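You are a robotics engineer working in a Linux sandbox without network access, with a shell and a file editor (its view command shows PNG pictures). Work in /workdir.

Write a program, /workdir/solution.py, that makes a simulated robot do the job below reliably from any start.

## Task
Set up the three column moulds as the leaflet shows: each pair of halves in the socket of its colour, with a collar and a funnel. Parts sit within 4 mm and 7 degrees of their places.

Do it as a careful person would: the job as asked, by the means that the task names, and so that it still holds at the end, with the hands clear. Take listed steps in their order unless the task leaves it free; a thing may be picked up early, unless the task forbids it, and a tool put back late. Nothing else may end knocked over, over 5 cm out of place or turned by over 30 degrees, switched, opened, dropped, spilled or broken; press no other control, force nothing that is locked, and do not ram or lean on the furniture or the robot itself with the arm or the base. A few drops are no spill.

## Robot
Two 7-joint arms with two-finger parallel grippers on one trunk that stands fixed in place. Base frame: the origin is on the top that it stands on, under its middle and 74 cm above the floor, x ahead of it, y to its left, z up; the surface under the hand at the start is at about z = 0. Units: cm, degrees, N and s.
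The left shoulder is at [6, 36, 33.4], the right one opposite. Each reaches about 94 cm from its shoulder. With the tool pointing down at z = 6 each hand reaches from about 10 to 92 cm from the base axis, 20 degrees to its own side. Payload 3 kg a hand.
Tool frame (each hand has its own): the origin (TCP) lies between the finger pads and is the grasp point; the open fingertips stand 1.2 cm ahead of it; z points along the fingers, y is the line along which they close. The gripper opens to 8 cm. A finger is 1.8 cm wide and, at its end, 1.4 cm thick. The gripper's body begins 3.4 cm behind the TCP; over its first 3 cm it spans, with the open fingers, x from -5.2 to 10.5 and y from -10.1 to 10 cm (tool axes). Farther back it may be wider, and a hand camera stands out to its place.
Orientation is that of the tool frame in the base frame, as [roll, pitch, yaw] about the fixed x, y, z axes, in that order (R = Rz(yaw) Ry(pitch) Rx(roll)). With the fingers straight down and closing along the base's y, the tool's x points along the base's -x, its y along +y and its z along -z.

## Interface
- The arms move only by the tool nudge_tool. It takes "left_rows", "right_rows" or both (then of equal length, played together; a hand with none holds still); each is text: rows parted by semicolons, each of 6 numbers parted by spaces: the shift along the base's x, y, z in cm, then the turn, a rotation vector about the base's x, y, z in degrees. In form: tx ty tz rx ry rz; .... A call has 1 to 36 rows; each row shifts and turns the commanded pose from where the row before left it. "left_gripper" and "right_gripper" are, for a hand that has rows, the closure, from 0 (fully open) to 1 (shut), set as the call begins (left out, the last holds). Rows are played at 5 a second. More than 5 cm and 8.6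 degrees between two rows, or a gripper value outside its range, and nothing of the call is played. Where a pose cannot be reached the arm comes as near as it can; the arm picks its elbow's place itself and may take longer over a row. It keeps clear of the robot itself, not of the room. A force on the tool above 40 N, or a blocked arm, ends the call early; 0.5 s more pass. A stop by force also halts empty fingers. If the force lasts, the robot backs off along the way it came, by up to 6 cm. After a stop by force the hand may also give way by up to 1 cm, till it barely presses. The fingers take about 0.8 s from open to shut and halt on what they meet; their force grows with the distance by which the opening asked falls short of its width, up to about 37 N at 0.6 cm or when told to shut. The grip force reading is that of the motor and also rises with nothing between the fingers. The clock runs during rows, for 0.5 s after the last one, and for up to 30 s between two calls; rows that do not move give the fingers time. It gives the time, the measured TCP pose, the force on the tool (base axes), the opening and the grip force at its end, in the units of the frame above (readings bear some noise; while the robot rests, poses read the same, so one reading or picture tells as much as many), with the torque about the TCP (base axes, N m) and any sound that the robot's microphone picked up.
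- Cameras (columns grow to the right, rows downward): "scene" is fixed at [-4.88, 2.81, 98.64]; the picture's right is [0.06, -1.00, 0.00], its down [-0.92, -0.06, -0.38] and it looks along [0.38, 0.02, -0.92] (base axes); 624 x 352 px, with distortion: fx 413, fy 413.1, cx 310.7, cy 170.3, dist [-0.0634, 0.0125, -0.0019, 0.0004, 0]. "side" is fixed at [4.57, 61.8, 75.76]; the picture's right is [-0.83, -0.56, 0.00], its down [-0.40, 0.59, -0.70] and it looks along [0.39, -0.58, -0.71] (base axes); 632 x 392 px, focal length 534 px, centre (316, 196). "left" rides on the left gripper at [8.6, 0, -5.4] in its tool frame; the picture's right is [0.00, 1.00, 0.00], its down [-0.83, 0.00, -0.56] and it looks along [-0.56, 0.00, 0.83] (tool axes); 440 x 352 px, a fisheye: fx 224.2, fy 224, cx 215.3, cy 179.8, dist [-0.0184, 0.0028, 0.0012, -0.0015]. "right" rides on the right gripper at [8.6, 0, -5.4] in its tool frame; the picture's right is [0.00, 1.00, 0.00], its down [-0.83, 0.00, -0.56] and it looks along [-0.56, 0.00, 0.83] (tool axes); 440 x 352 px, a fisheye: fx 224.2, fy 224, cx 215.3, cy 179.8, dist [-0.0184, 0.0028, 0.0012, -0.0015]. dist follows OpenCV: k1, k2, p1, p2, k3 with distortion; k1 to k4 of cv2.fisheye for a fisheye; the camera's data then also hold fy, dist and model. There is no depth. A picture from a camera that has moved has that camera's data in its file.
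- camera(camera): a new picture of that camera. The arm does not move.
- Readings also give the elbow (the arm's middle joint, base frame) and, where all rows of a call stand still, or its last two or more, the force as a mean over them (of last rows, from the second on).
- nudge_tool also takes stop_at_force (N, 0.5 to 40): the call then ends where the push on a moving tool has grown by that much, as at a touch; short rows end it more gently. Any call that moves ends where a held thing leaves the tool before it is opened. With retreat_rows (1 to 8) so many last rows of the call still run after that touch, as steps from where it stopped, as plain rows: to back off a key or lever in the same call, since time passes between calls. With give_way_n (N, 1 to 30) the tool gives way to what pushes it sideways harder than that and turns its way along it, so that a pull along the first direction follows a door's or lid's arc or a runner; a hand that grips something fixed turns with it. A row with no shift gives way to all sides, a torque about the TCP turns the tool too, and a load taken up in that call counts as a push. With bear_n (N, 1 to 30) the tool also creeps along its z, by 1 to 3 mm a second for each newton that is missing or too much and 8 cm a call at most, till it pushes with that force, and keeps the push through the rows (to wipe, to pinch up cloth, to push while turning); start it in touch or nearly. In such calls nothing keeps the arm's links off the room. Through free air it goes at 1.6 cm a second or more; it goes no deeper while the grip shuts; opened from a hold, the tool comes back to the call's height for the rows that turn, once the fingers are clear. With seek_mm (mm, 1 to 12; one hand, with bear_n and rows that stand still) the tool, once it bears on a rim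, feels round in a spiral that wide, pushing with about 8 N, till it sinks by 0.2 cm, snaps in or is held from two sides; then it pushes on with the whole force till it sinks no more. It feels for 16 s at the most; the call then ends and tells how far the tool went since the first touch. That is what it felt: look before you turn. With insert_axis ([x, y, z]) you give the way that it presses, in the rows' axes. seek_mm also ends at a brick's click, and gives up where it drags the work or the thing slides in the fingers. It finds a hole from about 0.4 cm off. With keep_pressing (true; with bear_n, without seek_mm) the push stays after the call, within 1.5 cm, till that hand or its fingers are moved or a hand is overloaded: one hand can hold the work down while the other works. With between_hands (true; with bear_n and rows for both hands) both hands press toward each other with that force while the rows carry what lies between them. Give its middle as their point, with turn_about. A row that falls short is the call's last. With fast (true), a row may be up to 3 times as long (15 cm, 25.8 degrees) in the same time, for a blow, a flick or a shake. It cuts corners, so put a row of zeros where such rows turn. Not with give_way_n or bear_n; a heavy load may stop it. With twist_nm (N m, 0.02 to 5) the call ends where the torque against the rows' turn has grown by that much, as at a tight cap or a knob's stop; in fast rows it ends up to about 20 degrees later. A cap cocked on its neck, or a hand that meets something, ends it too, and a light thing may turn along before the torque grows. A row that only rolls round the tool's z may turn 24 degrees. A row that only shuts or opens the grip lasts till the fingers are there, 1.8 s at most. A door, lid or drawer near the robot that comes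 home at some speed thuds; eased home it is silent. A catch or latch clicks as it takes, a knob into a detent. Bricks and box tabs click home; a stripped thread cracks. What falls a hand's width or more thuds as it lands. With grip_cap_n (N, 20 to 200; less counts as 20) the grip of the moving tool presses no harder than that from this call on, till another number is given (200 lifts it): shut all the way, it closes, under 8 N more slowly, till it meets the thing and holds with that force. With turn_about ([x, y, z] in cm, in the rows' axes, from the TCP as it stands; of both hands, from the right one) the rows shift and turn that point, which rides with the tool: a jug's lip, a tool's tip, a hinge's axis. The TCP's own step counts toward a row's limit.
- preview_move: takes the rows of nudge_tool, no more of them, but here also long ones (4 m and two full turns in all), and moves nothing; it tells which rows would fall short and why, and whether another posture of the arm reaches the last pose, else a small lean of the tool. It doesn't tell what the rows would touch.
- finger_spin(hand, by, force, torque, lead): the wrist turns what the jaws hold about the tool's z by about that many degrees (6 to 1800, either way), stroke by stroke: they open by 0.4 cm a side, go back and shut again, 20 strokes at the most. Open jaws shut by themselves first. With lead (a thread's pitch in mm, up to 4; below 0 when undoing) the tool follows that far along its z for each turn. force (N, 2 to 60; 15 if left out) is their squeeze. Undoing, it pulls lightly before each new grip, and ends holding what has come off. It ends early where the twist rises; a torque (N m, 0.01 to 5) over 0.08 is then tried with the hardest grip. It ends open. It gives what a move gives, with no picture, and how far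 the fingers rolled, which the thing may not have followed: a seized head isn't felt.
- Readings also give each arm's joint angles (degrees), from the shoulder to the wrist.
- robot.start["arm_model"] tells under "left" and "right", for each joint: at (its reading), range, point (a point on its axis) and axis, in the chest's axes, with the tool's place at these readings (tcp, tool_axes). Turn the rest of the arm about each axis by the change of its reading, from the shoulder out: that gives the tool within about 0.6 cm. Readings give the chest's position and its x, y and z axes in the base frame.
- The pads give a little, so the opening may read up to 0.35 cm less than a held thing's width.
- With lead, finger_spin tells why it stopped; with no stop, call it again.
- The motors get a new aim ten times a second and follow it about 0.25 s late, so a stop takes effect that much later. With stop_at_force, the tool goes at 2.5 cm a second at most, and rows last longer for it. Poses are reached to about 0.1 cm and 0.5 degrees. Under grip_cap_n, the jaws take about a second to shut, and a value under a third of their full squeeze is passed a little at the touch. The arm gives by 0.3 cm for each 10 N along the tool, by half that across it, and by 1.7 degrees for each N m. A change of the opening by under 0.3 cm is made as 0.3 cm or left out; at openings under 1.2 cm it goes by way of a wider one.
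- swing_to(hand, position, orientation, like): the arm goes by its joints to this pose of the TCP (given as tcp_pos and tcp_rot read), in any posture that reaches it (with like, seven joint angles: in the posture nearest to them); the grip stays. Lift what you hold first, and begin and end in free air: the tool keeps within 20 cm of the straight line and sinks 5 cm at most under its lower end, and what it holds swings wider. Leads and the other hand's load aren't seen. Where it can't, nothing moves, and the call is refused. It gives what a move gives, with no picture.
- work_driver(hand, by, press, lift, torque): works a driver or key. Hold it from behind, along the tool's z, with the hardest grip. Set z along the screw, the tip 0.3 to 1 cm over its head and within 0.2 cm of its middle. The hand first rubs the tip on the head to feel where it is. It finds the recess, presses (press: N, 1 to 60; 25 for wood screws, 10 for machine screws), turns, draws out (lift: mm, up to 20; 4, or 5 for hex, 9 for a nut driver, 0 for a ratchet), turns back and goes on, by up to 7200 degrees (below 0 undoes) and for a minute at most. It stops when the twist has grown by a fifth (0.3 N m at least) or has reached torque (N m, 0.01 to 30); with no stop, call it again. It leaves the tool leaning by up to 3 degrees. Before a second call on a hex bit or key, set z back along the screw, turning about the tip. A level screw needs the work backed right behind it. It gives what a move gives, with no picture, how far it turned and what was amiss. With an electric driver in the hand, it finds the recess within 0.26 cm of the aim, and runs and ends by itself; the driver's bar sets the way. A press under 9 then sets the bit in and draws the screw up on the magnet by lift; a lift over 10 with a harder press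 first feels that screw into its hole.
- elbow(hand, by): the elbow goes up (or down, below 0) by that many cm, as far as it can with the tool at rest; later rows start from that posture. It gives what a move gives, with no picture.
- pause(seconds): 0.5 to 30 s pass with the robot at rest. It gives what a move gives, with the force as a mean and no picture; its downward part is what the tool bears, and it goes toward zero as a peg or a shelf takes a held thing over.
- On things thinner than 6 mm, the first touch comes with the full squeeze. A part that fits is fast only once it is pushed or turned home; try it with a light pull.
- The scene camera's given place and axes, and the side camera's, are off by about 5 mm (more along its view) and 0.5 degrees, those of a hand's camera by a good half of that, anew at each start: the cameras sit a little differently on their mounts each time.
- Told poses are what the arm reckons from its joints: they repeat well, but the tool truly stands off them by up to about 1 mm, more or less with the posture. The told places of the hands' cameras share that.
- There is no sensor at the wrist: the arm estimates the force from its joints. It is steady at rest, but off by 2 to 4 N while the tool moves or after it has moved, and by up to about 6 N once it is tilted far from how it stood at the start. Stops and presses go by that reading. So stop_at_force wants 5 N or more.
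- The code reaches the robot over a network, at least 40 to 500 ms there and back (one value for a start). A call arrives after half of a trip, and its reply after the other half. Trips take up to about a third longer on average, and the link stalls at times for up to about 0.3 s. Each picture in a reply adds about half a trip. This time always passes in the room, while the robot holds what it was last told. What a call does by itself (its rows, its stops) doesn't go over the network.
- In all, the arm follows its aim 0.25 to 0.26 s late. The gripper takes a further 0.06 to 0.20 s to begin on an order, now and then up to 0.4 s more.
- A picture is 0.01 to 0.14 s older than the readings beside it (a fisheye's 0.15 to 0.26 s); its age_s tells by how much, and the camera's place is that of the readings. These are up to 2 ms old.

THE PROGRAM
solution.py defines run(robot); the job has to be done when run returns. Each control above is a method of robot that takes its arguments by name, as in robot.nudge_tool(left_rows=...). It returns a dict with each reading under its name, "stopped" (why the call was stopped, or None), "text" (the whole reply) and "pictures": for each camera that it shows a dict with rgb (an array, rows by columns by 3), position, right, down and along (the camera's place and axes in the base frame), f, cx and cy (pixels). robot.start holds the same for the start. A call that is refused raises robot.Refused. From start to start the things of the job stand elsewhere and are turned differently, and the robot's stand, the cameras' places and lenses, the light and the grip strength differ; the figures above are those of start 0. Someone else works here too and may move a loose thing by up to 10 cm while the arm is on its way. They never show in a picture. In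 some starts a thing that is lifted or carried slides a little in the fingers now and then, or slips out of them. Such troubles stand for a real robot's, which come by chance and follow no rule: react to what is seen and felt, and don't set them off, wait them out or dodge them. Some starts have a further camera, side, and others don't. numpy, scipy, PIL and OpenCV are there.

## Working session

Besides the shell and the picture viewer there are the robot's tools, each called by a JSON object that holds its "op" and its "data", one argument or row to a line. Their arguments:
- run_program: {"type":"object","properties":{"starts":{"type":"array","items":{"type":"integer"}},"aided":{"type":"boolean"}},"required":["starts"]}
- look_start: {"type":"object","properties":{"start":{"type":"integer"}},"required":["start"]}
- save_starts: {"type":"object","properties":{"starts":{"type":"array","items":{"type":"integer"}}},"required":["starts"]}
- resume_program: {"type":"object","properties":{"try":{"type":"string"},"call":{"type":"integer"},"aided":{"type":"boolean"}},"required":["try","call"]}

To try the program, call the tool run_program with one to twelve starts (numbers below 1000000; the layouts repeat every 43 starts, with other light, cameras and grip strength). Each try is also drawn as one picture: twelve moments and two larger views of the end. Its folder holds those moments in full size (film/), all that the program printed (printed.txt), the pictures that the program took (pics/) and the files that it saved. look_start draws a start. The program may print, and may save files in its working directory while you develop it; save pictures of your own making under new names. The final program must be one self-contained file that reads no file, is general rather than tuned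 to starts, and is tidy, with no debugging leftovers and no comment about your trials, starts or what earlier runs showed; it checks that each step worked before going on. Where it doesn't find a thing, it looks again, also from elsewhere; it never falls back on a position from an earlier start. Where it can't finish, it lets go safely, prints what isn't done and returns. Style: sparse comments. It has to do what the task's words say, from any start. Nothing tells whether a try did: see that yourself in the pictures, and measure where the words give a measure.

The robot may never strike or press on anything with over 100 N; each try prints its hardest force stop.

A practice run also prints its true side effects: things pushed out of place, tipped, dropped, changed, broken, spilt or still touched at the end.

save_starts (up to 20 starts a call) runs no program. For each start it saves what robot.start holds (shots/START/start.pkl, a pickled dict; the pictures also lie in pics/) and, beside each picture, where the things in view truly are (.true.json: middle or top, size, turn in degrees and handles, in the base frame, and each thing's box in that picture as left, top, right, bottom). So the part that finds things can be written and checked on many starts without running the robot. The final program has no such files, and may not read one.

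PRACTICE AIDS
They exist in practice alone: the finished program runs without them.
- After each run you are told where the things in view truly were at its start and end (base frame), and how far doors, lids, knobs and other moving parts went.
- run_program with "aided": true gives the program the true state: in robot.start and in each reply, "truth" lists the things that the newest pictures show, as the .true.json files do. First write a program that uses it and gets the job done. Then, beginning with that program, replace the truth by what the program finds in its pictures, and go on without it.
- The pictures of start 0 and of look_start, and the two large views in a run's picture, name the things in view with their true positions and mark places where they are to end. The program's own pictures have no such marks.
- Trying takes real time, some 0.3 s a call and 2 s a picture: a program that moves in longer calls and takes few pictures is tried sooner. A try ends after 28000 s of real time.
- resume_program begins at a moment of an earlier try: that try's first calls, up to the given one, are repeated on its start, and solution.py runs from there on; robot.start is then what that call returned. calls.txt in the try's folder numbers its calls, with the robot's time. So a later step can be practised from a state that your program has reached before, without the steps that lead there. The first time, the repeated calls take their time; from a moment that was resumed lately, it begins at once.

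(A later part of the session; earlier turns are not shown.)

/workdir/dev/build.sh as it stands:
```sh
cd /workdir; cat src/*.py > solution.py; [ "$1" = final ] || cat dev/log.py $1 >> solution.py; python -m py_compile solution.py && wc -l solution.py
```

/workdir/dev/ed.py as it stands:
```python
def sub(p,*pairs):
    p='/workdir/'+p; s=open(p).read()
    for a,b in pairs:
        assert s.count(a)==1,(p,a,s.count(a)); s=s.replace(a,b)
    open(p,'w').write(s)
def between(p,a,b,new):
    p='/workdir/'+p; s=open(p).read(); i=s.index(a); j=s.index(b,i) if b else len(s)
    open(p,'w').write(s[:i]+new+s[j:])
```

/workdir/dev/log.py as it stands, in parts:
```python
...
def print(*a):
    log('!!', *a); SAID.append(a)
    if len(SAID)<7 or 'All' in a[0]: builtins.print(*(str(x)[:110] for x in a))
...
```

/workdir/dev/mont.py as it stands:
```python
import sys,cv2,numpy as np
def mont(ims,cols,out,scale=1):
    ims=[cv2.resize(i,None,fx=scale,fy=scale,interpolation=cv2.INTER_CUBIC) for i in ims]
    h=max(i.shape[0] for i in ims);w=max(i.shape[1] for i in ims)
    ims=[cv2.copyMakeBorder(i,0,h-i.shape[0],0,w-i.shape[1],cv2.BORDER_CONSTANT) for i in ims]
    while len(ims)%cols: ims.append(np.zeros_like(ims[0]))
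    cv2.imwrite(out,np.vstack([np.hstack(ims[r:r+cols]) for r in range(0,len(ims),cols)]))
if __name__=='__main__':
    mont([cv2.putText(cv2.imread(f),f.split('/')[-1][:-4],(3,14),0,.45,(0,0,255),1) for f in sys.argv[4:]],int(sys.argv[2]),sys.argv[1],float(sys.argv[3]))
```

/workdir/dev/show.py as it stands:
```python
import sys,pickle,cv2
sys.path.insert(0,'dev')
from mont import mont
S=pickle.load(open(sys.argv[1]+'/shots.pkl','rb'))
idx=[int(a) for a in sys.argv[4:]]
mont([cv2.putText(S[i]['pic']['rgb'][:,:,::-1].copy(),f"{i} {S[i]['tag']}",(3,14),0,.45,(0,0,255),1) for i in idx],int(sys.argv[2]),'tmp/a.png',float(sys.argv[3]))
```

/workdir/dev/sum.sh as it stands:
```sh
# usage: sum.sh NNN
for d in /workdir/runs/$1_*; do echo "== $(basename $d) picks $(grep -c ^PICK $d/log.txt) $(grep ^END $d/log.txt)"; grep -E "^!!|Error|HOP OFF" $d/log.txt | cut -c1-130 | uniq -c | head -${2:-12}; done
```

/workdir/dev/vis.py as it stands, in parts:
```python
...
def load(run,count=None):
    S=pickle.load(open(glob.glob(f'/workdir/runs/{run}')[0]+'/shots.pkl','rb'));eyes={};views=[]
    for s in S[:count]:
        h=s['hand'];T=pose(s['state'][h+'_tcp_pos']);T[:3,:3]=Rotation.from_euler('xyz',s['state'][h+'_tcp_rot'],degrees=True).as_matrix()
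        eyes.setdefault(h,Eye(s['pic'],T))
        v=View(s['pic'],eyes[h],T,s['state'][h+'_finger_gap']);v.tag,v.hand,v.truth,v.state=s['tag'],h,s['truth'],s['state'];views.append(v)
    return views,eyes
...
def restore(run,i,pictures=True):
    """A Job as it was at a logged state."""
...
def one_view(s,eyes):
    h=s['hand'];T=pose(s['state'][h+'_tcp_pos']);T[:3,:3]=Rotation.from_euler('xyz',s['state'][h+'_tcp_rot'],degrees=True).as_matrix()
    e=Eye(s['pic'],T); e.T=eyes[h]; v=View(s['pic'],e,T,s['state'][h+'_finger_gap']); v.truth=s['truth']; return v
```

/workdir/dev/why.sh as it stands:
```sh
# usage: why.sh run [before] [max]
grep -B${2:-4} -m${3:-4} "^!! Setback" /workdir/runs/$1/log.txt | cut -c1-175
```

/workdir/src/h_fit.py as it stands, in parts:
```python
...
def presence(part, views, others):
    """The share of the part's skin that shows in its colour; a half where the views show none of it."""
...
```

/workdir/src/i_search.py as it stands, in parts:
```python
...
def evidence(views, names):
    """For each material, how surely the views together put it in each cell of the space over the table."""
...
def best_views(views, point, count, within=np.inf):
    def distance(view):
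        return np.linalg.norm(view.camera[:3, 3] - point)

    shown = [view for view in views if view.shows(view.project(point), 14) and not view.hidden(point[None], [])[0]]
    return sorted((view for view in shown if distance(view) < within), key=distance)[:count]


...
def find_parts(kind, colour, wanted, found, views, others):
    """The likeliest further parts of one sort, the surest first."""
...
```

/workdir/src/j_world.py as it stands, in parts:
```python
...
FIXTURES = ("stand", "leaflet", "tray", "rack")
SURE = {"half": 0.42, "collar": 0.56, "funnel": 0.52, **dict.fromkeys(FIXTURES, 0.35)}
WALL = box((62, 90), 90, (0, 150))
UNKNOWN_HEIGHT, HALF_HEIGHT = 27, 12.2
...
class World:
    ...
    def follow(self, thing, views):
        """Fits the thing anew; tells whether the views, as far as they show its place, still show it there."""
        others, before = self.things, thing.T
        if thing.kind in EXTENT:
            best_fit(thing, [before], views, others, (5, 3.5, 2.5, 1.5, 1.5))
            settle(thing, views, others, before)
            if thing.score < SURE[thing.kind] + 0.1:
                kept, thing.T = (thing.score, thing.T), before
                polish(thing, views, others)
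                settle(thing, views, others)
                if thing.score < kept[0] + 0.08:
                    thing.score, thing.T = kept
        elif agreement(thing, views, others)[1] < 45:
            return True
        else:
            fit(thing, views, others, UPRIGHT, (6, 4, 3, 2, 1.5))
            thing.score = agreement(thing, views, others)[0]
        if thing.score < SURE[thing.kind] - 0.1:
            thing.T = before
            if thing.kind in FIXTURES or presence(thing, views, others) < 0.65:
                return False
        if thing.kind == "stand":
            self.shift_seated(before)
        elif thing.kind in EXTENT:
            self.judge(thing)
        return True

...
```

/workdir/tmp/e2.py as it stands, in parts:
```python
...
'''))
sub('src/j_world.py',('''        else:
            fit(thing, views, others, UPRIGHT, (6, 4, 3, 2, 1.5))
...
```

View /workdir/tmp/a.png

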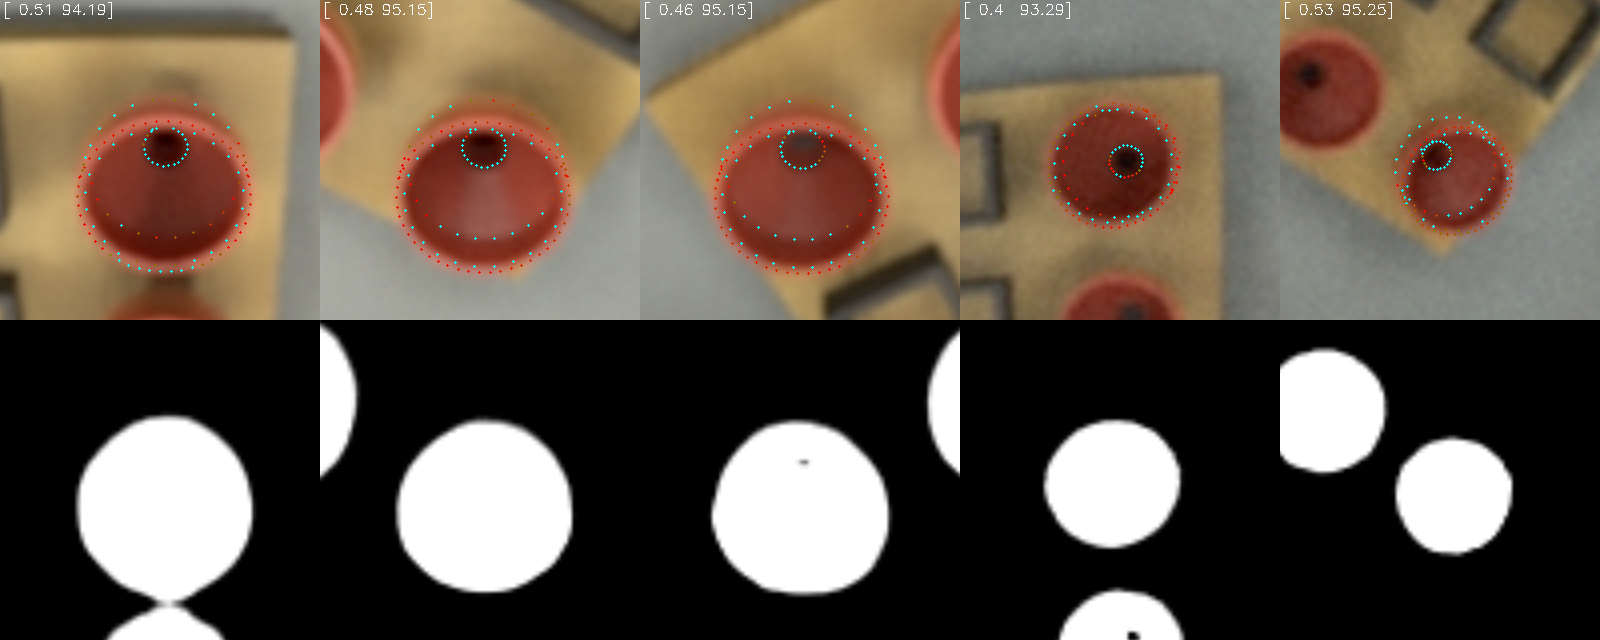

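```bash
cd /workdir && cat > tmp/r3.py <<'E'
import sys; sys.path.insert(0,'dev')
from vis import *
import os
for run in sys.argv[1:]:
    try: job,_,S=restore(run,0,False)
    except Exception as e: print(run,'x'); continue
    if len(S['eyes'])<2: continue
    SH=pickle.load(open(f'runs/{run}/shots.pkl','rb'))
    views=[one_view(s,S['eyes']) for s in SH[:16]]; del SH
    w=job.world; out=[]
    for kind,mat in (('funnel','funnel'),('collar','dark')):
        found=evidence(views,[mat])[mat]
        real=[t for t in w.things if t.kind==kind]
        # false ones: best candidates when all the real ones are known
        fake=find_parts(kind,None,1,found,views,w.things)
        out.append(f"{kind} real {[round(float(t.score),2) for t in real]} false {[(round(float(p.score),2),round(float(presence(p,best_views(views,p.T[:3,3],5),w.things)),2),p.T[:3,3].round().tolist()) for p in fake[:1]]}")
    print(run,*out,flush=True)
E
export OMP_NUM_THREADS=1; (python tmp/r3.py $(cd runs; ls -d 020* 021*) > tmp/o1 2>&1 &); python tmp/r3.py $(cd runs; ls -d 022* 023*) > tmp/o2 2>&1; sleep 15; cat tmp/o1 tmp/o2
```

```text
020_start101 funnel real [0.81, 0.59, 0.58] false [(0.22, 0.73, [28.0, -17.0, 8.0])] collar real [0.83, 0.79, 0.75] false [(0.27, 0.98, [31.0, 28.0, 2.0])]
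020_start104 funnel real [0.62, 0.58, 0.54] false [] collar real [0.85, 0.82, 0.79] false [(0.34, 0.98, [49.0, 51.0, 14.0])]
020_start121 funnel real [0.67, 0.65, 0.61] false [(0.18, 0.59, [23.0, -27.0, 7.0])] collar real [0.79, 0.78, 0.77] false [(-0.12, 0.45, [53.0, 56.0, 9.0])]
020_start92 funnel real [0.63, 0.6, 0.56] false [(0.1, 0.58, [22.0, -21.0, 7.0])] collar real [0.73, 0.68, 0.63] false [(0.2, 0.7, [53.0, 48.0, 10.0])]
020_start96 funnel real [0.57, 0.56, 0.52] false [(0.27, 0.68, [23.0, -27.0, 7.0])] collar real [0.76, 0.75, 0.69] false [(0.38, 0.97, [56.0, 57.0, 3.0])]
020_start98 funnel real [0.83, 0.67, 0.63] false [(0.18, 0.62, [34.0, -29.0, 7.0])] collar real [0.78, 0.78, 0.77] false [(0.08, 0.64, [59.0, 58.0, 6.0])]
021_start103 funnel real [0.64, 0.63, 0.6] false [(0.27, 0.71, [27.0, -21.0, 8.0])] collar real [0.87, 0.86, 0.76] false [(0.27, 0.89, [37.0, 24.0, 2.0])]
021_start86 funnel real [0.63, 0.62, 0.58] false [(0.35, 0.74, [27.0, -27.0, 7.0])] collar real [0.84, 0.8, 0.79] false [(0.28, 0.87, [63.0, 56.0, 7.0])]
021_start87 funnel real [0.68, 0.66, 0.6] false [(0.32, 0.73, [27.0, -32.0, 7.0])] collar real [0.86, 0.83, 0.81] false [(-0.04, 0.49, [55.0, 49.0, 13.0])]
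021_start93 funnel real [0.69, 0.66, 0.61] false [(0.23, 0.62, [35.0, -32.0, 7.0])] collar real [0.84, 0.82, 0.78] false [(0.25, 0.92, [28.0, 14.0, 3.0])]
021_start95 funnel real [0.56, 0.65, 0.54] false [] collar real [0.82, 0.75, 0.74] false [(0.29, 0.93, [37.0, 28.0, 3.0])]
021_start99 funnel real [0.65, 0.64, 0.62] false [(0.31, 0.69, [22.0, -27.0, 7.0])] collar real [0.82, 0.78, 0.74] false [(0.44, 0.87, [52.0, 52.0, 13.0])]
022_start131 funnel real [0.64, 0.63, 0.6] false [(0.24, 0.65, [34.0, -32.0, 7.0])] collar real [0.79, 0.77, 0.77] false [(-0.16, 0.44, [53.0, 50.0, 15.0])]
022_start132 funnel real [0.55, 0.5, 0.59] false [(0.31, 0.76, [34.0, -22.0, 7.0])] collar real [0.76, 0.71, 0.72] false [(0.31, 0.87, [37.0, 23.0, 4.0])]
022_start133 funnel real [0.81, 0.69, 0.55] false [(0.33, 0.76, [34.0, -22.0, 7.0])] collar real [0.8, 0.78, 0.74] false [(0.25, 0.66, [37.0, 51.0, 3.0])]
022_start134 funnel real [0.78, 0.65, 0.61] false [] collar real [0.74, 0.73, 0.69] false [(-0.16, 0.29, [57.0, 51.0, 12.0])]
022_start141 funnel real [0.83, 0.66, 0.63] false [(0.3, 0.68, [34.0, -29.0, 7.0])] collar real [0.8, 0.79, 0.78] false [(-0.22, 0.37, [54.0, 54.0, 11.0])]
022_start164 funnel real [0.65, 0.63, 0.55] false [(0.21, 0.65, [24.0, -28.0, 7.0])] collar real [0.8, 0.8, 0.73] false [(0.42, 0.96, [56.0, 57.0, 3.0])]
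023_start144 funnel real [0.79, 0.63, 0.6] false [] collar real [0.73, 0.72, 0.71] false [(0.32, 0.99, [31.0, 29.0, 2.0])]
023_start148 funnel real [0.82, 0.59, 0.57] false [] collar real [0.77, 0.74, 0.67] false [(0.26, 0.86, [59.0, 57.0, 6.0])]
023_start155 funnel real [0.76, 0.47] false [(0.5, 0.96, [40.0, -22.0, 3.0])] collar real [0.68, 0.72, 0.65] false [(0.36, 0.93, [30.0, 23.0, 4.0])]
023_start161 funnel real [0.81, 0.65, 0.59] false [] collar real [0.86, 0.8, 0.78] false [(0.37, 0.83, [28.0, -15.0, 4.0])]
023_start184 funnel real [0.85, 0.63, 0.59] false [] collar real [0.73, 0.72, 0.68] false [(-0.31, 0.34, [55.0, 56.0, 9.0])]
```

```bash
cd /workdir && python - <<'E'
import sys; sys.path.insert(0,'dev')
from ed import *
sub('src/j_world.py',
 ('''SURE = {"half": 0.42, "collar": 0.56, "funnel": 0.52, **dict.fromkeys(FIXTURES, 0.35)}
''','''# The agreement from which a thing counts as found, and from which a part's pose needs no second guess.
SURE = {"half": 0.42, "collar": 0.55, "funnel": 0.43, **dict.fromkeys(FIXTURES, 0.35)}
WELL_FITTED = {"half": 0.52, "collar": 0.66, "funnel": 0.62}
'''),
 ("if thing.score < SURE[thing.kind] + 0.1:","if thing.score < WELL_FITTED[thing.kind]:"))
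E
sh dev/build.sh
```

```text
2038 solution.py
```

{"op": "run_program", "data": {
  "starts": [163,229,231,238,248,254],
  "aided": true
}}

```text
start 163: the program ran to its end; ended at 1125 s after 655 calls; force stops 0; side effects: none; picture: runs/026_start163/film.png
truly, at the start (base frame, cm): column stand middle [28.7, 15.9, 1.7], turned -166.0 degrees; green column half middle [26.9, 41.1, 6.3], turned -90.0 degrees; green column half middle [32.5, 33.9, 6.3], turned -90.0 degrees; column collar middle [26.9, -9.9, 2.4], turned -90.0 degrees; pouring funnel middle [26.9, -17.3, 2.6], turned 90.0 degrees; yellow column half middle [26.9, 33.9, 6.3], turned 90.0 degrees; yellow column half middle [38.1, 41.1, 6.3], turned -90.0 degrees; column collar middle [33.5, -9.9, 2.4], turned -90.0 degrees; pouring funnel middle [33.5, -17.3, 2.6], turned 90.0 degrees; purple column half middle [32.5, 41.1, 6.3], turned 90.0 degrees; purple column half middle [38.1, 33.9, 6.3], turned 90.0 degrees; column collar middle [40.1, -9.9, 2.4], turned -90.0 degrees; pouring funnel middle [41.9, -25.1, 1.8], turned 35.0 degrees; column mould leaflet middle [57.1, 15.4, 13.3], turned -97.0 degrees; pink face cloth middle [36.0, 64.4, 1.8], its own corners [[33.5, 66.0, 0.3], [23.4, 63.6, 0.5], [27.4, 61.9, 2.3], [43.0, 56.6, 0.3]], 36% lying open; shell holder middle [32.5, 37.5, 1.4], turned -90.0 degrees
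truly, at the end (base frame, cm): column stand middle [28.7, 15.9, 1.7], turned -166.0 degrees; green column half middle [37.1, 17.1, 6.7], turned -166.0 degrees; green column half middle [36.7, 18.8, 6.7], turned 14.0 degrees; column collar middle [20.4, 13.9, 11.2], turned 14.0 degrees; pouring funnel middle [28.8, 15.9, 13.2], turned -162.0 degrees; yellow column half middle [28.5, 16.8, 6.7], turned 14.0 degrees; yellow column half middle [28.9, 15.0, 6.7], turned -166.0 degrees; column collar middle [36.9, 17.9, 11.2], turned -166.0 degrees; pouring funnel middle [37.0, 18.0, 13.2], turned 97.0 degrees; purple column half middle [20.2, 14.9, 6.7], turned 14.0 degrees; purple column half middle [20.6, 13.1, 6.7], turned -166.0 degrees; column collar middle [28.7, 15.9, 11.2], turned 14.0 degrees; pouring funnel middle [20.4, 14.0, 13.2], turned -178.0 degrees; pink face cloth middle [36.0, 64.4, 1.8], its own corners [[33.5, 66.0, 0.3], [23.4, 63.6, 0.5], [27.4, 61.9, 2.3], [43.0, 56.6, 0.3]], 36% lying open
Setback: the purple half does not go into its place
All three moulds are set up.

start 229: the program ran to its end; ended at 787 s after 496 calls; force stops 0; side effects: none; picture: runs/026_start229/film.png
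truly, at the start (base frame, cm): column stand middle [22.7, 3.7, 1.7], turned 148.0 degrees; green column half middle [21.9, 36.1, 6.3], turned -90.0 degrees; green column half middle [27.5, 28.9, 6.3], turned -90.0 degrees; column collar middle [21.8, -16.6, 2.4], turned -79.0 degrees; pouring funnel middle [23.2, -23.9, 2.6], turned 101.0 degrees; yellow column half middle [21.9, 28.9, 6.3], turned 90.0 degrees; yellow column half middle [36.1, 40.5, 5.5], turned -54.0 degrees; column collar middle [28.3, -15.4, 2.4], turned -79.0 degrees; pouring funnel middle [29.7, -22.7, 2.6], turned 101.0 degrees; purple column half middle [27.5, 36.1, 6.3], turned 90.0 degrees; purple column half middle [33.1, 28.9, 6.3], turned 90.0 degrees; column collar middle [34.8, -14.2, 2.4], turned -79.0 degrees; pouring funnel middle [36.2, -21.5, 2.6], turned 101.0 degrees; column mould leaflet middle [52.8, 1.2, 13.3], turned -90.0 degrees; ball of twine middle [63.0, 54.0, 3.5], turned 120.0 degrees; pen pot middle [62.5, 65.0, 4.9], turned 90.0 degrees
truly, at the end (base frame, cm): column stand middle [22.7, 3.7, 1.7], turned 148.0 degrees; green column half middle [30.4, -0.1, 6.7], turned -32.0 degrees; green column half middle [29.4, -1.6, 6.7], turned 148.0 degrees; column collar middle [15.4, 8.1, 11.2], turned 148.0 degrees; pouring funnel middle [22.7, 3.6, 13.2], turned 100.0 degrees; yellow column half middle [22.3, 2.9, 6.7], turned 148.0 degrees; yellow column half middle [23.2, 4.4, 6.7], turned -32.0 degrees; column collar middle [22.8, 3.6, 11.2], turned -32.0 degrees; pouring funnel middle [15.4, 8.2, 13.2], turned -17.0 degrees; purple column half middle [15.0, 7.4, 6.7], turned 148.0 degrees; purple column half middle [15.9, 8.9, 6.7], turned -32.0 degrees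; column collar middle [29.9, -0.8, 11.2], turned -32.0 degrees; pouring funnel middle [29.9, -0.9, 13.2], turned 86.0 degrees; pink face cloth middle [31.0, 59.4, 1.8], its own corners [[28.5, 61.0, 0.3], [18.4, 58.6, 0.5], [22.4, 56.9, 2.3], [38.0, 51.6, 0.3]], 36% lying open
All three moulds are set up.

start 231: the program ran to its end; ended at 868 s after 503 calls; force stops 0; side effects: none; picture: runs/026_start231/film.png
truly, at the start (base frame, cm): column stand middle [27.9, 8.4, 1.7], turned 112.0 degrees; green column half middle [21.9, 36.1, 6.3], turned -90.0 degrees; green column half middle [27.5, 28.9, 6.3], turned -90.0 degrees; column collar middle [21.9, -14.9, 2.4], turned -90.0 degrees; pouring funnel middle [21.9, -22.3, 2.6], turned 90.0 degrees; yellow column half middle [21.9, 28.9, 6.3], turned 90.0 degrees; yellow column half middle [33.1, 36.1, 6.3], turned -90.0 degrees; column collar middle [28.5, -14.9, 2.4], turned -90.0 degrees; pouring funnel middle [28.5, -22.3, 2.6], turned 90.0 degrees; purple column half middle [27.5, 36.1, 6.3], turned 90.0 degrees; purple column half middle [33.1, 28.9, 6.3], turned 90.0 degrees; column collar middle [35.1, -14.9, 2.4], turned -90.0 degrees; pouring funnel middle [35.6, -27.7, 2.3], turned 7.0 degrees; column mould leaflet middle [53.2, 11.6, 13.3], turned -98.0 degrees; shell holder middle [27.5, 32.5, 1.4], turned -90.0 degrees; ball of twine middle [63.0, 54.0, 3.5], turned 120.0 degrees
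truly, at the end (base frame, cm): column stand middle [27.9, 8.4, 1.7], turned 112.0 degrees; green column half middle [32.0, 0.9, 6.7], turned -68.0 degrees; green column half middle [30.3, 0.2, 6.7], turned 112.0 degrees; column collar middle [27.9, 8.4, 11.2], turned -68.0 degrees; pouring funnel middle [27.9, 8.4, 13.2], turned 104.0 degrees; yellow column half middle [27.1, 8.1, 6.7], turned 112.0 degrees; yellow column half middle [28.8, 8.7, 6.7], turned -68.0 degrees; column collar middle [24.7, 16.3, 11.2], turned -68.0 degrees; pouring funnel middle [31.1, 0.5, 13.2], turned 80.0 degrees; purple column half middle [23.9, 16.0, 6.7], turned 112.0 degrees; purple column half middle [25.6, 16.7, 6.7], turned -68.0 degrees; column collar middle [31.2, 0.5, 11.2], turned -68.0 degrees; pouring funnel middle [24.7, 16.4, 13.2], turned -46.0 degrees; pink face cloth middle [31.0, 59.4, 1.8], its own corners [[28.5, 61.0, 0.3], [18.4, 58.6, 0.5], [22.4, 56.9, 2.3], [38.0, 51.6, 0.3]], 36% lying open
All three moulds are set up.

start 238: the program ran to its end; ended at 875 s after 557 calls; force stops 0; side effects: none; picture: runs/026_start238/film.png
truly, at the start (base frame, cm): column stand middle [23.7, -3.4, 1.7], turned -121.0 degrees; green column half middle [21.9, 26.1, 6.3], turned -90.0 degrees; green column half middle [27.5, 18.9, 6.3], turned -90.0 degrees; column collar middle [21.9, -24.9, 2.4], turned -90.0 degrees; pouring funnel middle [21.9, -32.3, 2.6], turned 90.0 degrees; yellow column half middle [24.8, 31.1, 5.5], turned 176.0 degrees; yellow column half middle [33.1, 26.1, 6.3], turned -90.0 degrees; column collar middle [28.5, -24.9, 2.4], turned -90.0 degrees; pouring funnel middle [28.5, -32.3, 2.6], turned 90.0 degrees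; purple column half middle [27.5, 26.1, 6.3], turned 90.0 degrees; purple column half middle [33.1, 18.9, 6.3], turned 90.0 degrees; column collar middle [35.8, -26.2, 2.4], turned -33.0 degrees; pouring funnel middle [37.9, -37.9, 2.3], turned 160.0 degrees; column mould leaflet middle [53.3, -5.0, 13.3], turned -93.0 degrees; masking tape middle [61.5, -49.0, 1.3], turned 90.0 degrees; shell holder middle [27.5, 22.5, 1.4], turned -90.0 degrees
truly, at the end (base frame, cm): column stand middle [23.7, -3.4, 1.7], turned -121.0 degrees; green column half middle [28.8, 3.5, 6.7], turned -121.0 degrees; green column half middle [27.2, 4.4, 6.7], turned 59.0 degrees; column collar middle [19.3, -10.7, 11.2], turned 59.0 degrees; pouring funnel middle [19.3, -10.7, 13.2], turned 92.0 degrees; yellow column half middle [24.5, -3.8, 6.7], turned -120.0 degrees; yellow column half middle [23.0, -2.9, 6.7], turned 60.0 degrees; column collar middle [23.8, -3.4, 11.2], turned -120.0 degrees; pouring funnel middle [27.9, 3.9, 13.2], turned 85.0 degrees; purple column half middle [18.6, -10.3, 6.7], turned 59.0 degrees; purple column half middle [20.1, -11.2, 6.7], turned -121.0 degrees; column collar middle [28.1, 4.0, 11.2], turned -122.0 degrees; pouring funnel middle [23.7, -3.3, 13.2], turned 155.0 degrees
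Setback: the green half is not where it was
Setback: the green half is not where it was
All three moulds are set up.

start 248: the program ran to its end; ended at 916 s after 482 calls; force stops 0; side effects: none; picture: runs/026_start248/film.png
truly, at the start (base frame, cm): column stand middle [31.0, 6.2, 1.7], turned -153.0 degrees; green column half middle [26.9, 31.1, 6.3], turned -90.0 degrees; green column half middle [32.5, 23.9, 6.3], turned -90.0 degrees; column collar middle [26.4, -19.5, 2.4], turned -89.0 degrees; pouring funnel middle [26.4, -32.4, 2.3], turned 144.0 degrees; yellow column half middle [42.1, 22.0, 5.5], turned 90.0 degrees; yellow column half middle [38.1, 31.1, 6.3], turned -90.0 degrees; column collar middle [33.0, -19.3, 2.4], turned -89.0 degrees; pouring funnel middle [33.2, -26.7, 2.6], turned 91.0 degrees; purple column half middle [32.5, 31.1, 6.3], turned 90.0 degrees; purple column half middle [38.1, 23.9, 6.3], turned 90.0 degrees; column collar middle [39.6, -19.2, 2.4], turned -89.0 degrees; pouring funnel middle [39.8, -26.5, 2.6], turned 91.0 degrees; column mould leaflet middle [57.6, 0.2, 13.3], turned -88.0 degrees; ball of twine middle [68.0, 49.0, 3.5], turned 120.0 degrees; shell holder middle [32.5, 27.5, 1.4], turned -90.0 degrees
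truly, at the end (base frame, cm): column stand middle [31.0, 6.2, 1.7], turned -153.0 degrees; green column half middle [39.0, 9.2, 6.7], turned -153.0 degrees; green column half middle [38.2, 10.9, 6.7], turned 27.0 degrees; column collar middle [23.5, 2.4, 11.2], turned -153.0 degrees; pouring funnel middle [23.4, 2.4, 13.2], turned 138.0 degrees; yellow column half middle [31.5, 5.4, 6.7], turned -153.0 degrees; yellow column half middle [30.7, 7.0, 6.7], turned 27.0 degrees; column collar middle [31.1, 6.2, 11.2], turned -153.0 degrees; pouring funnel middle [38.7, 10.0, 13.2], turned 89.0 degrees; purple column half middle [23.8, 1.6, 6.7], turned -153.0 degrees; purple column half middle [23.0, 3.2, 6.7], turned 27.0 degrees; column collar middle [38.6, 10.0, 11.2], turned -153.0 degrees; pouring funnel middle [31.1, 6.1, 13.2], turned 87.0 degrees
All three moulds are set up.

start 254: the program ran to its end; ended at 791 s after 523 calls; force stops 0; side effects: none; picture: runs/026_start254/film.png
truly, at the start (base frame, cm): column stand middle [26.1, -7.8, 1.7], turned 22.0 degrees; green column half middle [26.9, 26.1, 6.3], turned -90.0 degrees; green column half middle [32.5, 18.9, 6.3], turned -90.0 degrees; column collar middle [26.7, -29.3, 2.4], turned -126.0 degrees; pouring funnel middle [26.7, -37.5, 2.3], turned -9.0 degrees; yellow column half middle [26.9, 18.9, 6.3], turned 90.0 degrees; yellow column half middle [38.1, 26.1, 6.3], turned -90.0 degrees; column collar middle [33.5, -24.9, 2.4], turned -90.0 degrees; pouring funnel middle [33.5, -32.3, 2.6], turned 90.0 degrees; purple column half middle [32.5, 26.1, 6.3], turned 90.0 degrees; purple column half middle [38.1, 18.9, 6.3], turned 90.0 degrees; column collar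 middle [44.3, -25.6, 2.1], turned -6.0 degrees; pouring funnel middle [40.1, -32.3, 2.6], turned 90.0 degrees; column mould leaflet middle [58.0, -0.2, 13.3], turned -91.0 degrees; funnel holder middle [33.5, -28.5, 0.8], turned -90.0 degrees; shell holder middle [32.5, 22.5, 1.4], turned -90.0 degrees
truly, at the end (base frame, cm): column stand middle [26.1, -7.8, 1.7], turned 22.0 degrees; green column half middle [17.9, -10.0, 6.7], turned 22.0 degrees; green column half middle [18.5, -11.7, 6.7], turned -158.0 degrees; column collar middle [26.1, -7.7, 11.2], turned -158.0 degrees; pouring funnel middle [33.9, -4.7, 13.2], turned 5.0 degrees; yellow column half middle [25.8, -6.9, 6.7], turned 22.0 degrees; yellow column half middle [26.4, -8.6, 6.7], turned -158.0 degrees; column collar middle [18.2, -10.9, 11.2], turned -158.0 degrees; pouring funnel middle [18.3, -11.0, 13.2], turned 86.0 degrees; purple column half middle [33.6, -3.8, 6.7], turned 21.0 degrees; purple column half middle [34.3, -5.5, 6.7], turned -159.0 degrees; column collar middle [34.0, -4.6, 11.2], turned 21.0 degrees; pouring funnel middle [26.1, -7.8, 13.2], turned 85.0 degrees
Setback: the collar is not where it was
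All three moulds are set up.
```

```bash
cd /workdir; sh dev/sum.sh 026; grep -n -B42 -m1 "^!! Setback" runs/026_start163/log.txt | cut -c1-190 | grep -v "follow\|shot"; echo; sh dev/why.sh 026_start238 6 2; sh dev/why.sh 026_start254 5 2
```

```text
== 026_start163 picks 13 END real 1239
      1   HOP OFF [ 36.7  -1.5   9.6 119.4 -49.7  32.9 -79.7] [ 13.73  -1.81  32.31 119.73 -49.34  32.17 -79.54]
      1   HOP OFF [ 11.4   0.3  18.3 137.4  -1.9  49.1 -36.3] [ 24.89   0.39   4.75 137.32  -1.29  49.11 -36.66]
      1 !! Setback: the purple half does not go into its place
      1   HOP OFF [  62.8   -0.8    5.9  124.4    0.2   56.4 -111.3] [  90.76   -0.85  -21.98  124.43   -0.38   56.35 -111.  ]
      1   HOP OFF [ 22.   -3.1  40.2 137.1 -15.1  58.1 -19.3] [ 34.3   -2.5   28.   136.89 -15.86  58.45 -18.55]
      1   HOP OFF [ 33.3   1.1  37.4 127.6  -9.2  53.5 -11.8] [ 12.26   1.45  58.53 127.73 -10.09  53.51 -11.37]
      1   HOP OFF [ 60.   -1.4  13.9 145.4   1.1  16.1  -0.7] [ 71.93  -1.34   1.98 145.37   0.15  16.15  -0.09]
      1 !! All three moulds are set up.
== 026_start229 picks 12 END real 871
      1 !! All three moulds are set up.
== 026_start231 picks 12 END real 944
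      1   HOP OFF [  39.6   -1.2   23.   130.3    8.    58.4 -144.2] [  54.94   -1.27    7.72  130.38    7.65   58.32 -143.91]
      1 !! All three moulds are set up.
== 026_start238 picks 15 END real 973
      2 !! Setback: the green half is not where it was
      1   HOP OFF [  50.8   -1.9   18.3  139.6   30.7   43.4 -104.1] [  65.93   -1.81    3.25  139.64   30.4    43.11 -103.82]
      1 !! All three moulds are set up.
== 026_start248 picks 12 END real 969
      1   HOP OFF [ 37.5  -1.5   8.8 119.5 -50.6  32.8 -79. ] [ 13.96  -1.71  32.13 119.64 -49.43  32.26 -79.67]
      1 !! All three moulds are set up.
== 026_start254 picks 13 END real 864
      1   HOP OFF [ 65.6  -0.4  -0.5 146.2  -0.1  34.1  -3.2] [ 87.56  -0.44 -22.5  146.28  -0.3   34.13  -3.  ]
      1 !! Setback: the collar is not where it was
      1   HOP OFF [  45.    -2.1   17.2  135.6    0.5   46.4 -118.2] [  31.63   -2.23   30.46  135.61    1.56   46.33 -119.  ]
      1 !! All three moulds are set up.
363-    aim [array([8.5 , 0.98, 6.7 ]), array([8.5 , 0.98, 6.7 ])]
364-  feel [22.19, 13.5, 14.26] F[-0.3, -0.4, 0.3] gap 1.57 margin 44 stopped in row 9 (right hand): the force on the tool changed left [-0.05 -0.04 -2.73]
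366-    held purple half [20.53 12.92 10.1 ] yaw -165.9 tilt 0.2 s0.68  grasp [-1.61 -0.1   5.43] ERR [-0.37 -0.08 -0.  ] y0.1 true tilt 1
368-    aim [array([8.5 , 0.98, 6.7 ]), array([8.5 , 0.98, 6.7 ])]
369-  feel [22.21, 13.39, 14.88] F[-0.4, 0.3, -0.7] gap 1.57 margin 44  left [-0.06 -0.04  0.06]
371-    held purple half [20.65 12.92  9.46] yaw -166.4 tilt 0.2 s0.66  grasp [-1.61 -0.1   5.43] ERR [-0.35 -0.08 -0.04] y0.6 true tilt 1
373-    aim [array([8.5 , 0.98, 6.7 ]), array([8.5 , 0.98, 6.7 ])]
374-  feel [22.17, 13.36, 14.25] F[-1.5, 0.3, 0.4] gap 1.57 margin 44 stopped in row 9 (right hand): the force on the tool changed left [ 0.01 -0.02 -2.71]
376-    held purple half [20.64 12.78 10.1 ] yaw -165.9 tilt 0.4 s0.66  grasp [-1.61 -0.1   5.43] ERR [-0.36 -0.02 -0.  ] y0.1 true tilt 2
378-    aim [array([8.5 , 0.98, 6.7 ]), array([8.5 , 0.98, 6.7 ])]
379-  feel [22.19, 13.61, 14.94] F[-0.1, 0.1, -0.5] gap 1.57 margin 45  left [-0.07 -0.02 -0.  ]
381-    held purple half [20.62 13.14  9.5 ] yaw -166.4 tilt 0.1 s0.66  grasp [-1.61 -0.1   5.43] ERR [-0.38 -0.06  0.  ] y0.6 true tilt 1
383-    aim [array([8.5 , 0.98, 6.7 ]), array([8.5 , 0.98, 6.7 ])]
384-  feel [22.13, 13.57, 14.25] F[-1.4, -0.9, 1.0] gap 1.57 margin 44 stopped in row 8 (right hand): the force on the tool changed left [-0.01 -0.   -2.71]
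386-    held purple half [20.56 13.04 10.08] yaw -165.9 tilt 0.1 s0.68  grasp [-1.61 -0.1   5.43] ERR [-0.34 -0.06 -0.02] y0.1 true tilt 1
388-    aim [array([8.5 , 0.98, 6.7 ]), array([8.5 , 0.98, 6.7 ])]
389-  feel [22.01, 13.45, 14.93] F[-1.5, 1.3, -0.8] gap 1.57 margin 44  left [ 0.03 -0.02  0.01]
391-    held purple half [20.48 12.97  9.52] yaw -165.9 tilt 0.1 s0.67  grasp [-1.61 -0.1   5.43] ERR [-0.32 -0.03 -0.08] y0.1 true tilt 1
393-    aim [array([8.5 , 0.98, 6.7 ]), array([8.5 , 0.98, 6.7 ])]
394-  feel [22.05, 13.47, 14.24] F[-2.2, 1.7, -0.4] gap 1.57 margin 44 stopped in row 9 (right hand): the force on the tool changed left [-0.03 -0.02 -2.7 ]
396-    held purple half [20.44 12.88 10.03] yaw -166.4 tilt 0.1 s0.68  grasp [-1.61 -0.1   5.43] ERR [-0.36 -0.12 -0.07] y0.6 true tilt 1
398-    aim [array([8.5 , 0.98, 6.7 ]), array([8.5 , 0.98, 6.7 ])]
399-  feel [22.24, 13.46, 15.03] F[-1.8, 1.3, -1.0] gap 1.57 margin 44  left [ 0.03  0.03 -0.09]
401-    held purple half [20.68 12.98  9.61] yaw -166.4 tilt 0.1 s0.65  grasp [-1.61 -0.1   5.43] ERR [-0.32 -0.12 -0.09] y0.6 true tilt 1
403-    aim [array([8.5 , 0.98, 6.7 ]), array([8.5 , 0.98, 6.7 ])]
404-  feel [22.3, 13.55, 14.26] F[-1.6, 0.4, 1.1] gap 1.57 margin 45 stopped in row 9 (right hand): the force on the tool changed left [-0.04 -0.07 -2.72]
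405:!! Setback: the purple half does not go into its place

      funnel [ 28.51 -32.26   2.6 ] yaw 2.5 tilt 0.0 s0.59 
state 0
PICK ('half', 'green') right green half [21.84 26.11  6.3 ] yaw -89.8 tilt 0.0 s0.58  w 4.0 at [0.   0.2  5.25] lean 0.0 0.0 4.3s
  grip 5.0 [22.04, 26.15, 25.22] F[-0.7, 1.1, -1.4] gap 5.0 margin 68  0.1
  shot 16 pick_up<work t151.9 right [22.05, 26.15, 25.22] gap 5.0
    follow 1  green half [21.87 26.14  6.3 ] yaw -90.0 tilt 0.0 s0.64  ERR [-0.03  0.04 -0.  ] y-0.0 true tilt 0
!! Setback: the green half is not where it was
--
      green half [21.85 26.12  6.3 ] yaw -89.8 tilt 0.0 s0.48 
state 2
PICK ('half', 'green') right green half [21.85 26.12  6.3 ] yaw -89.8 tilt 0.0 s0.48  w 4.0 at [0.   0.2  5.25] lean 0.0 0.0 4.6s
  grip 5.0 [22.04, 26.11, 25.25] F[0.3, -0.3, -0.8] gap 5.0 margin 68  0.0
  shot 19 pick_up<work t173.6 right [22.04, 26.11, 25.24] gap 5.0
    follow 1  green half [21.87 26.11  6.3 ] yaw -89.7 tilt 0.0 s0.65  ERR [-0.03  0.01 -0.  ] y0.3 true tilt 0
!! Setback: the green half is not where it was
  grip 5.2 [33.51, -24.95, 17.16] F[4.3, 0.8, 0.3] gap 5.02 margin 67  0.1
  shot 64 pick_up<work t473.0 left [33.51, -24.95, 17.16] gap 5.02
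    follow 1  collar [ 33.52 -24.9    2.4 ] yaw -90.3 tilt 0.0 s0.82  ERR [0.02 0.   0.  ] y-0.3 true tilt 0
  shot 65 pick_up<work t476.2 left [33.48, -24.86, 5.36] gap 5.02
    follow 2 FAILED collar [ 33.52 -24.9    2.4 ] yaw -90.3 tilt 0.0 s0.43  ERR [-2.98  0.1   0.  ] y-4.3 true tilt 0
!! Setback: the collar is not where it was
```

View /workdir/runs/026_start163/film.png

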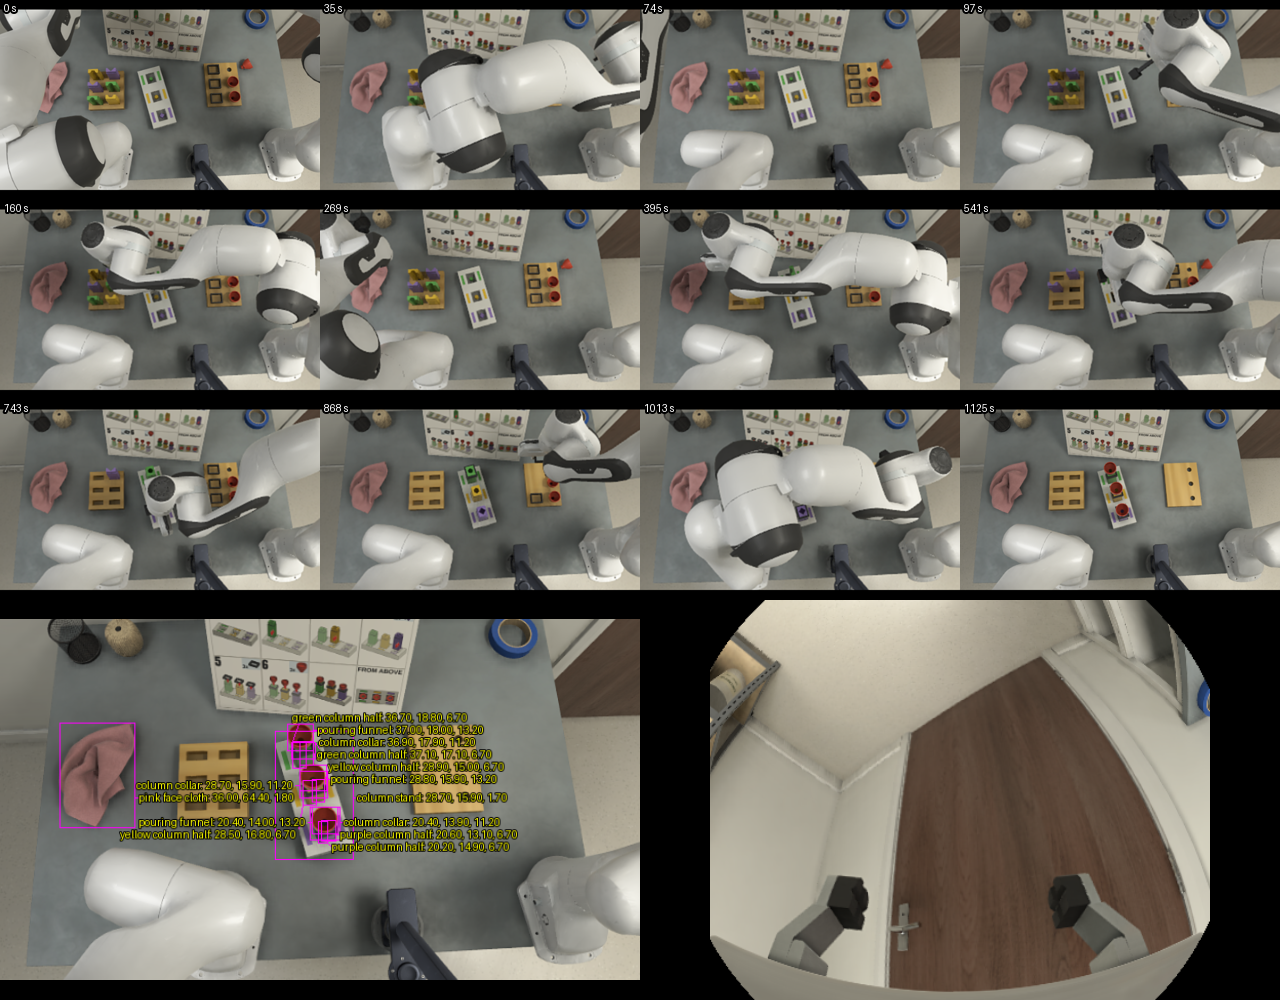

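```bash
cd /workdir && grep -n "held purple\|^state\|^GOAL\|shot.*look_at" runs/026_start163/log.txt | sed -n 34,75p | cut -c1-170; grep -A17 "^UPDATE" runs/026_start238/log.txt | grep "UPD\|green"; python dev/show.py runs/026_start238 3 1.4 16 19 22
```

```text
340:  shot 65 look_at_load<g t594.7 right [22.11, 13.53, 25.82] gap 1.57
341:    held purple half [20.73 13.11 20.44] yaw -166.3 tilt 0.9 s0.67  grasp [-1.52 -0.12  5.36] ERR [-0.07  0.01  0.04] y-0.3 true tilt 1
345:  shot 66 look_at_load<g t601.9 right [22.1, 13.53, 16.69] gap 1.57
346:    held purple half [20.65 13.02 11.34] yaw -165.8 tilt 0.3 s0.69  grasp [-1.52 -0.12  5.36] ERR [-0.15  0.02  0.04] y0.2 true tilt 1
350:  shot 67 look_at_load<g t605.4 right [22.03, 13.47, 14.88] gap 1.57
351:    held purple half [20.33 12.97  9.5 ] yaw -166.2 tilt 1.6 s0.70  grasp [-1.61 -0.1   5.43] ERR [-0.37 -0.03 -0.  ] y-0.2 true tilt 0
355:  shot 68 look_at_load<g t611.1 right [22.13, 13.43, 15.56] gap 1.57
356:    held purple half [20.59 12.92 10.13] yaw -166.3 tilt 0.3 s0.66  grasp [-1.61 -0.1   5.43] ERR [-0.31 -0.08 -0.07] y-0.3 true tilt 1
360:  shot 69 look_at_load<g t614.0 right [22.11, 13.46, 14.9] gap 1.57
361:    held purple half [20.57 12.95  9.47] yaw -166.3 tilt 0.3 s0.67  grasp [-1.61 -0.1   5.43] ERR [-0.33 -0.05 -0.03] y-0.3 true tilt 1
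365:  shot 70 look_at_load<g t619.6 right [22.09, 13.41, 15.52] gap 1.57
366:    held purple half [20.53 12.92 10.1 ] yaw -165.9 tilt 0.2 s0.68  grasp [-1.61 -0.1   5.43] ERR [-0.37 -0.08 -0.  ] y0.1 true tilt 1
370:  shot 71 look_at_load<g t622.5 right [22.21, 13.39, 14.89] gap 1.57
371:    held purple half [20.65 12.92  9.46] yaw -166.4 tilt 0.2 s0.66  grasp [-1.61 -0.1   5.43] ERR [-0.35 -0.08 -0.04] y0.6 true tilt 1
375:  shot 72 look_at_load<g t628.1 right [22.14, 13.27, 15.54] gap 1.57
376:    held purple half [20.64 12.78 10.1 ] yaw -165.9 tilt 0.4 s0.66  grasp [-1.61 -0.1   5.43] ERR [-0.36 -0.02 -0.  ] y0.1 true tilt 2
380:  shot 73 look_at_load<g t630.9 right [22.17, 13.62, 14.93] gap 1.57
381:    held purple half [20.62 13.14  9.5 ] yaw -166.4 tilt 0.1 s0.66  grasp [-1.61 -0.1   5.43] ERR [-0.38 -0.06  0.  ] y0.6 true tilt 1
385:  shot 74 look_at_load<g t636.4 right [22.11, 13.53, 15.51] gap 1.57
386:    held purple half [20.56 13.04 10.08] yaw -165.9 tilt 0.1 s0.68  grasp [-1.61 -0.1   5.43] ERR [-0.34 -0.06 -0.02] y0.1 true tilt 1
390:  shot 75 look_at_load<g t639.2 right [22.03, 13.46, 14.95] gap 1.57
391:    held purple half [20.48 12.97  9.52] yaw -165.9 tilt 0.1 s0.67  grasp [-1.61 -0.1   5.43] ERR [-0.32 -0.03 -0.08] y0.1 true tilt 1
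395:  shot 76 look_at_load<g t644.7 right [21.99, 13.36, 15.46] gap 1.57
396:    held purple half [20.44 12.88 10.03] yaw -166.4 tilt 0.1 s0.68  grasp [-1.61 -0.1   5.43] ERR [-0.36 -0.12 -0.07] y0.6 true tilt 1
400:  shot 77 look_at_load<g t647.6 right [22.23, 13.46, 15.04] gap 1.57
401:    held purple half [20.68 12.98  9.61] yaw -166.4 tilt 0.1 s0.65  grasp [-1.61 -0.1   5.43] ERR [-0.32 -0.12 -0.09] y0.6 true tilt 1
406:state 10
437:  shot 81 look_at_load<g t675.1 right [20.77, 16.15, 30.0] gap 1.57
438:    held purple half [21.19 15.65 24.37] yaw -59.8 tilt 11.0 s0.78  grasp [-1.71 -0.1   5.4 ] ERR [ 0.09 -0.15 -0.13] y0.2 true tilt 10
439:state 11
440:GOAL None [28.   2.   5.5] tilt 0.0 lean 11.0 5.8s
441:  shot 82 look_at_load<g t683.9 right [27.08, 3.44, 25.78] gap 1.57
442:    held purple half [27.96  2.11 20.44] yaw -60.1 tilt 0.6 s0.75  grasp [-1.54 -0.08  5.35] ERR [ 0.06 -0.09  0.04] y-0.1 true tilt 1
448:state 12
458:  shot 87 look_at_load<g t724.8 right [28.11, 2.2, 25.59] gap 3.95
459:    held purple half [28.01  2.15 20.3 ] yaw -60.2 tilt 0.2 s0.65  grasp [0.   0.13 5.29] ERR [ 0.11  0.05 -0.  ] y-0.2 true tilt 0
460:state 13
461:GOAL purple [20.2  14.78  6.71] tilt 0.0 lean 0.0 0.0s
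463:  shot 88 look_at_load<g t732.0 right [20.14, 14.96, 25.7] gap 3.92
464:    held purple half [20.2  14.75 19.83] yaw 13.8 tilt 0.9 s0.56  grasp [-0.01  0.13  5.87] ERR [-0.    0.15  0.03] y-0.2 true tilt 1
468:  shot 89 look_at_load<g t738.9 right [20.16, 14.96, 17.4] gap 3.92
469:    held purple half [20.17 14.85 11.53] yaw 14.3 tilt 0.3 s0.57  grasp [-0.01  0.13  5.87] ERR [-0.03  0.05  0.03] y0.3 true tilt 0
UPDATE 16 views 88s missing {} hints [] 
      green half [27.46 18.99  6.3 ] yaw 89.9 tilt 180.0 s0.61 
      green half [21.84 26.11  6.3 ] yaw -89.8 tilt 0.0 s0.58 
UPDATE 2 views 7s missing {} hints [] 
      green half [27.59 19.07  5.71] yaw 90.2 tilt 176.0 s0.58 
      green half [21.85 26.12  6.3 ] yaw -89.8 tilt 0.0 s0.48 
UPDATE 2 views 3s missing {} hints [] 
      green half [27.63 19.11  5.78] yaw 90.4 tilt 175.5 s0.53 
      green half [21.87 26.13  6.3 ] yaw -89.8 tilt 0.0 s0.53 
UPDATE 3 views 0s missing {} hints [] 
      green half [28.74  3.61  6.69] yaw -120.5 tilt 0.2 s0.63 green
      green half [27.21  4.41  6.7 ] yaw 58.7 tilt 0.2 s0.69 green
      collar [28.04  3.99 11.19] yaw -121.3 tilt 0.0 s0.82 green
      funnel [28.03  3.91 13.2 ] yaw -0.8 tilt 0.0 s0.52 green
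```

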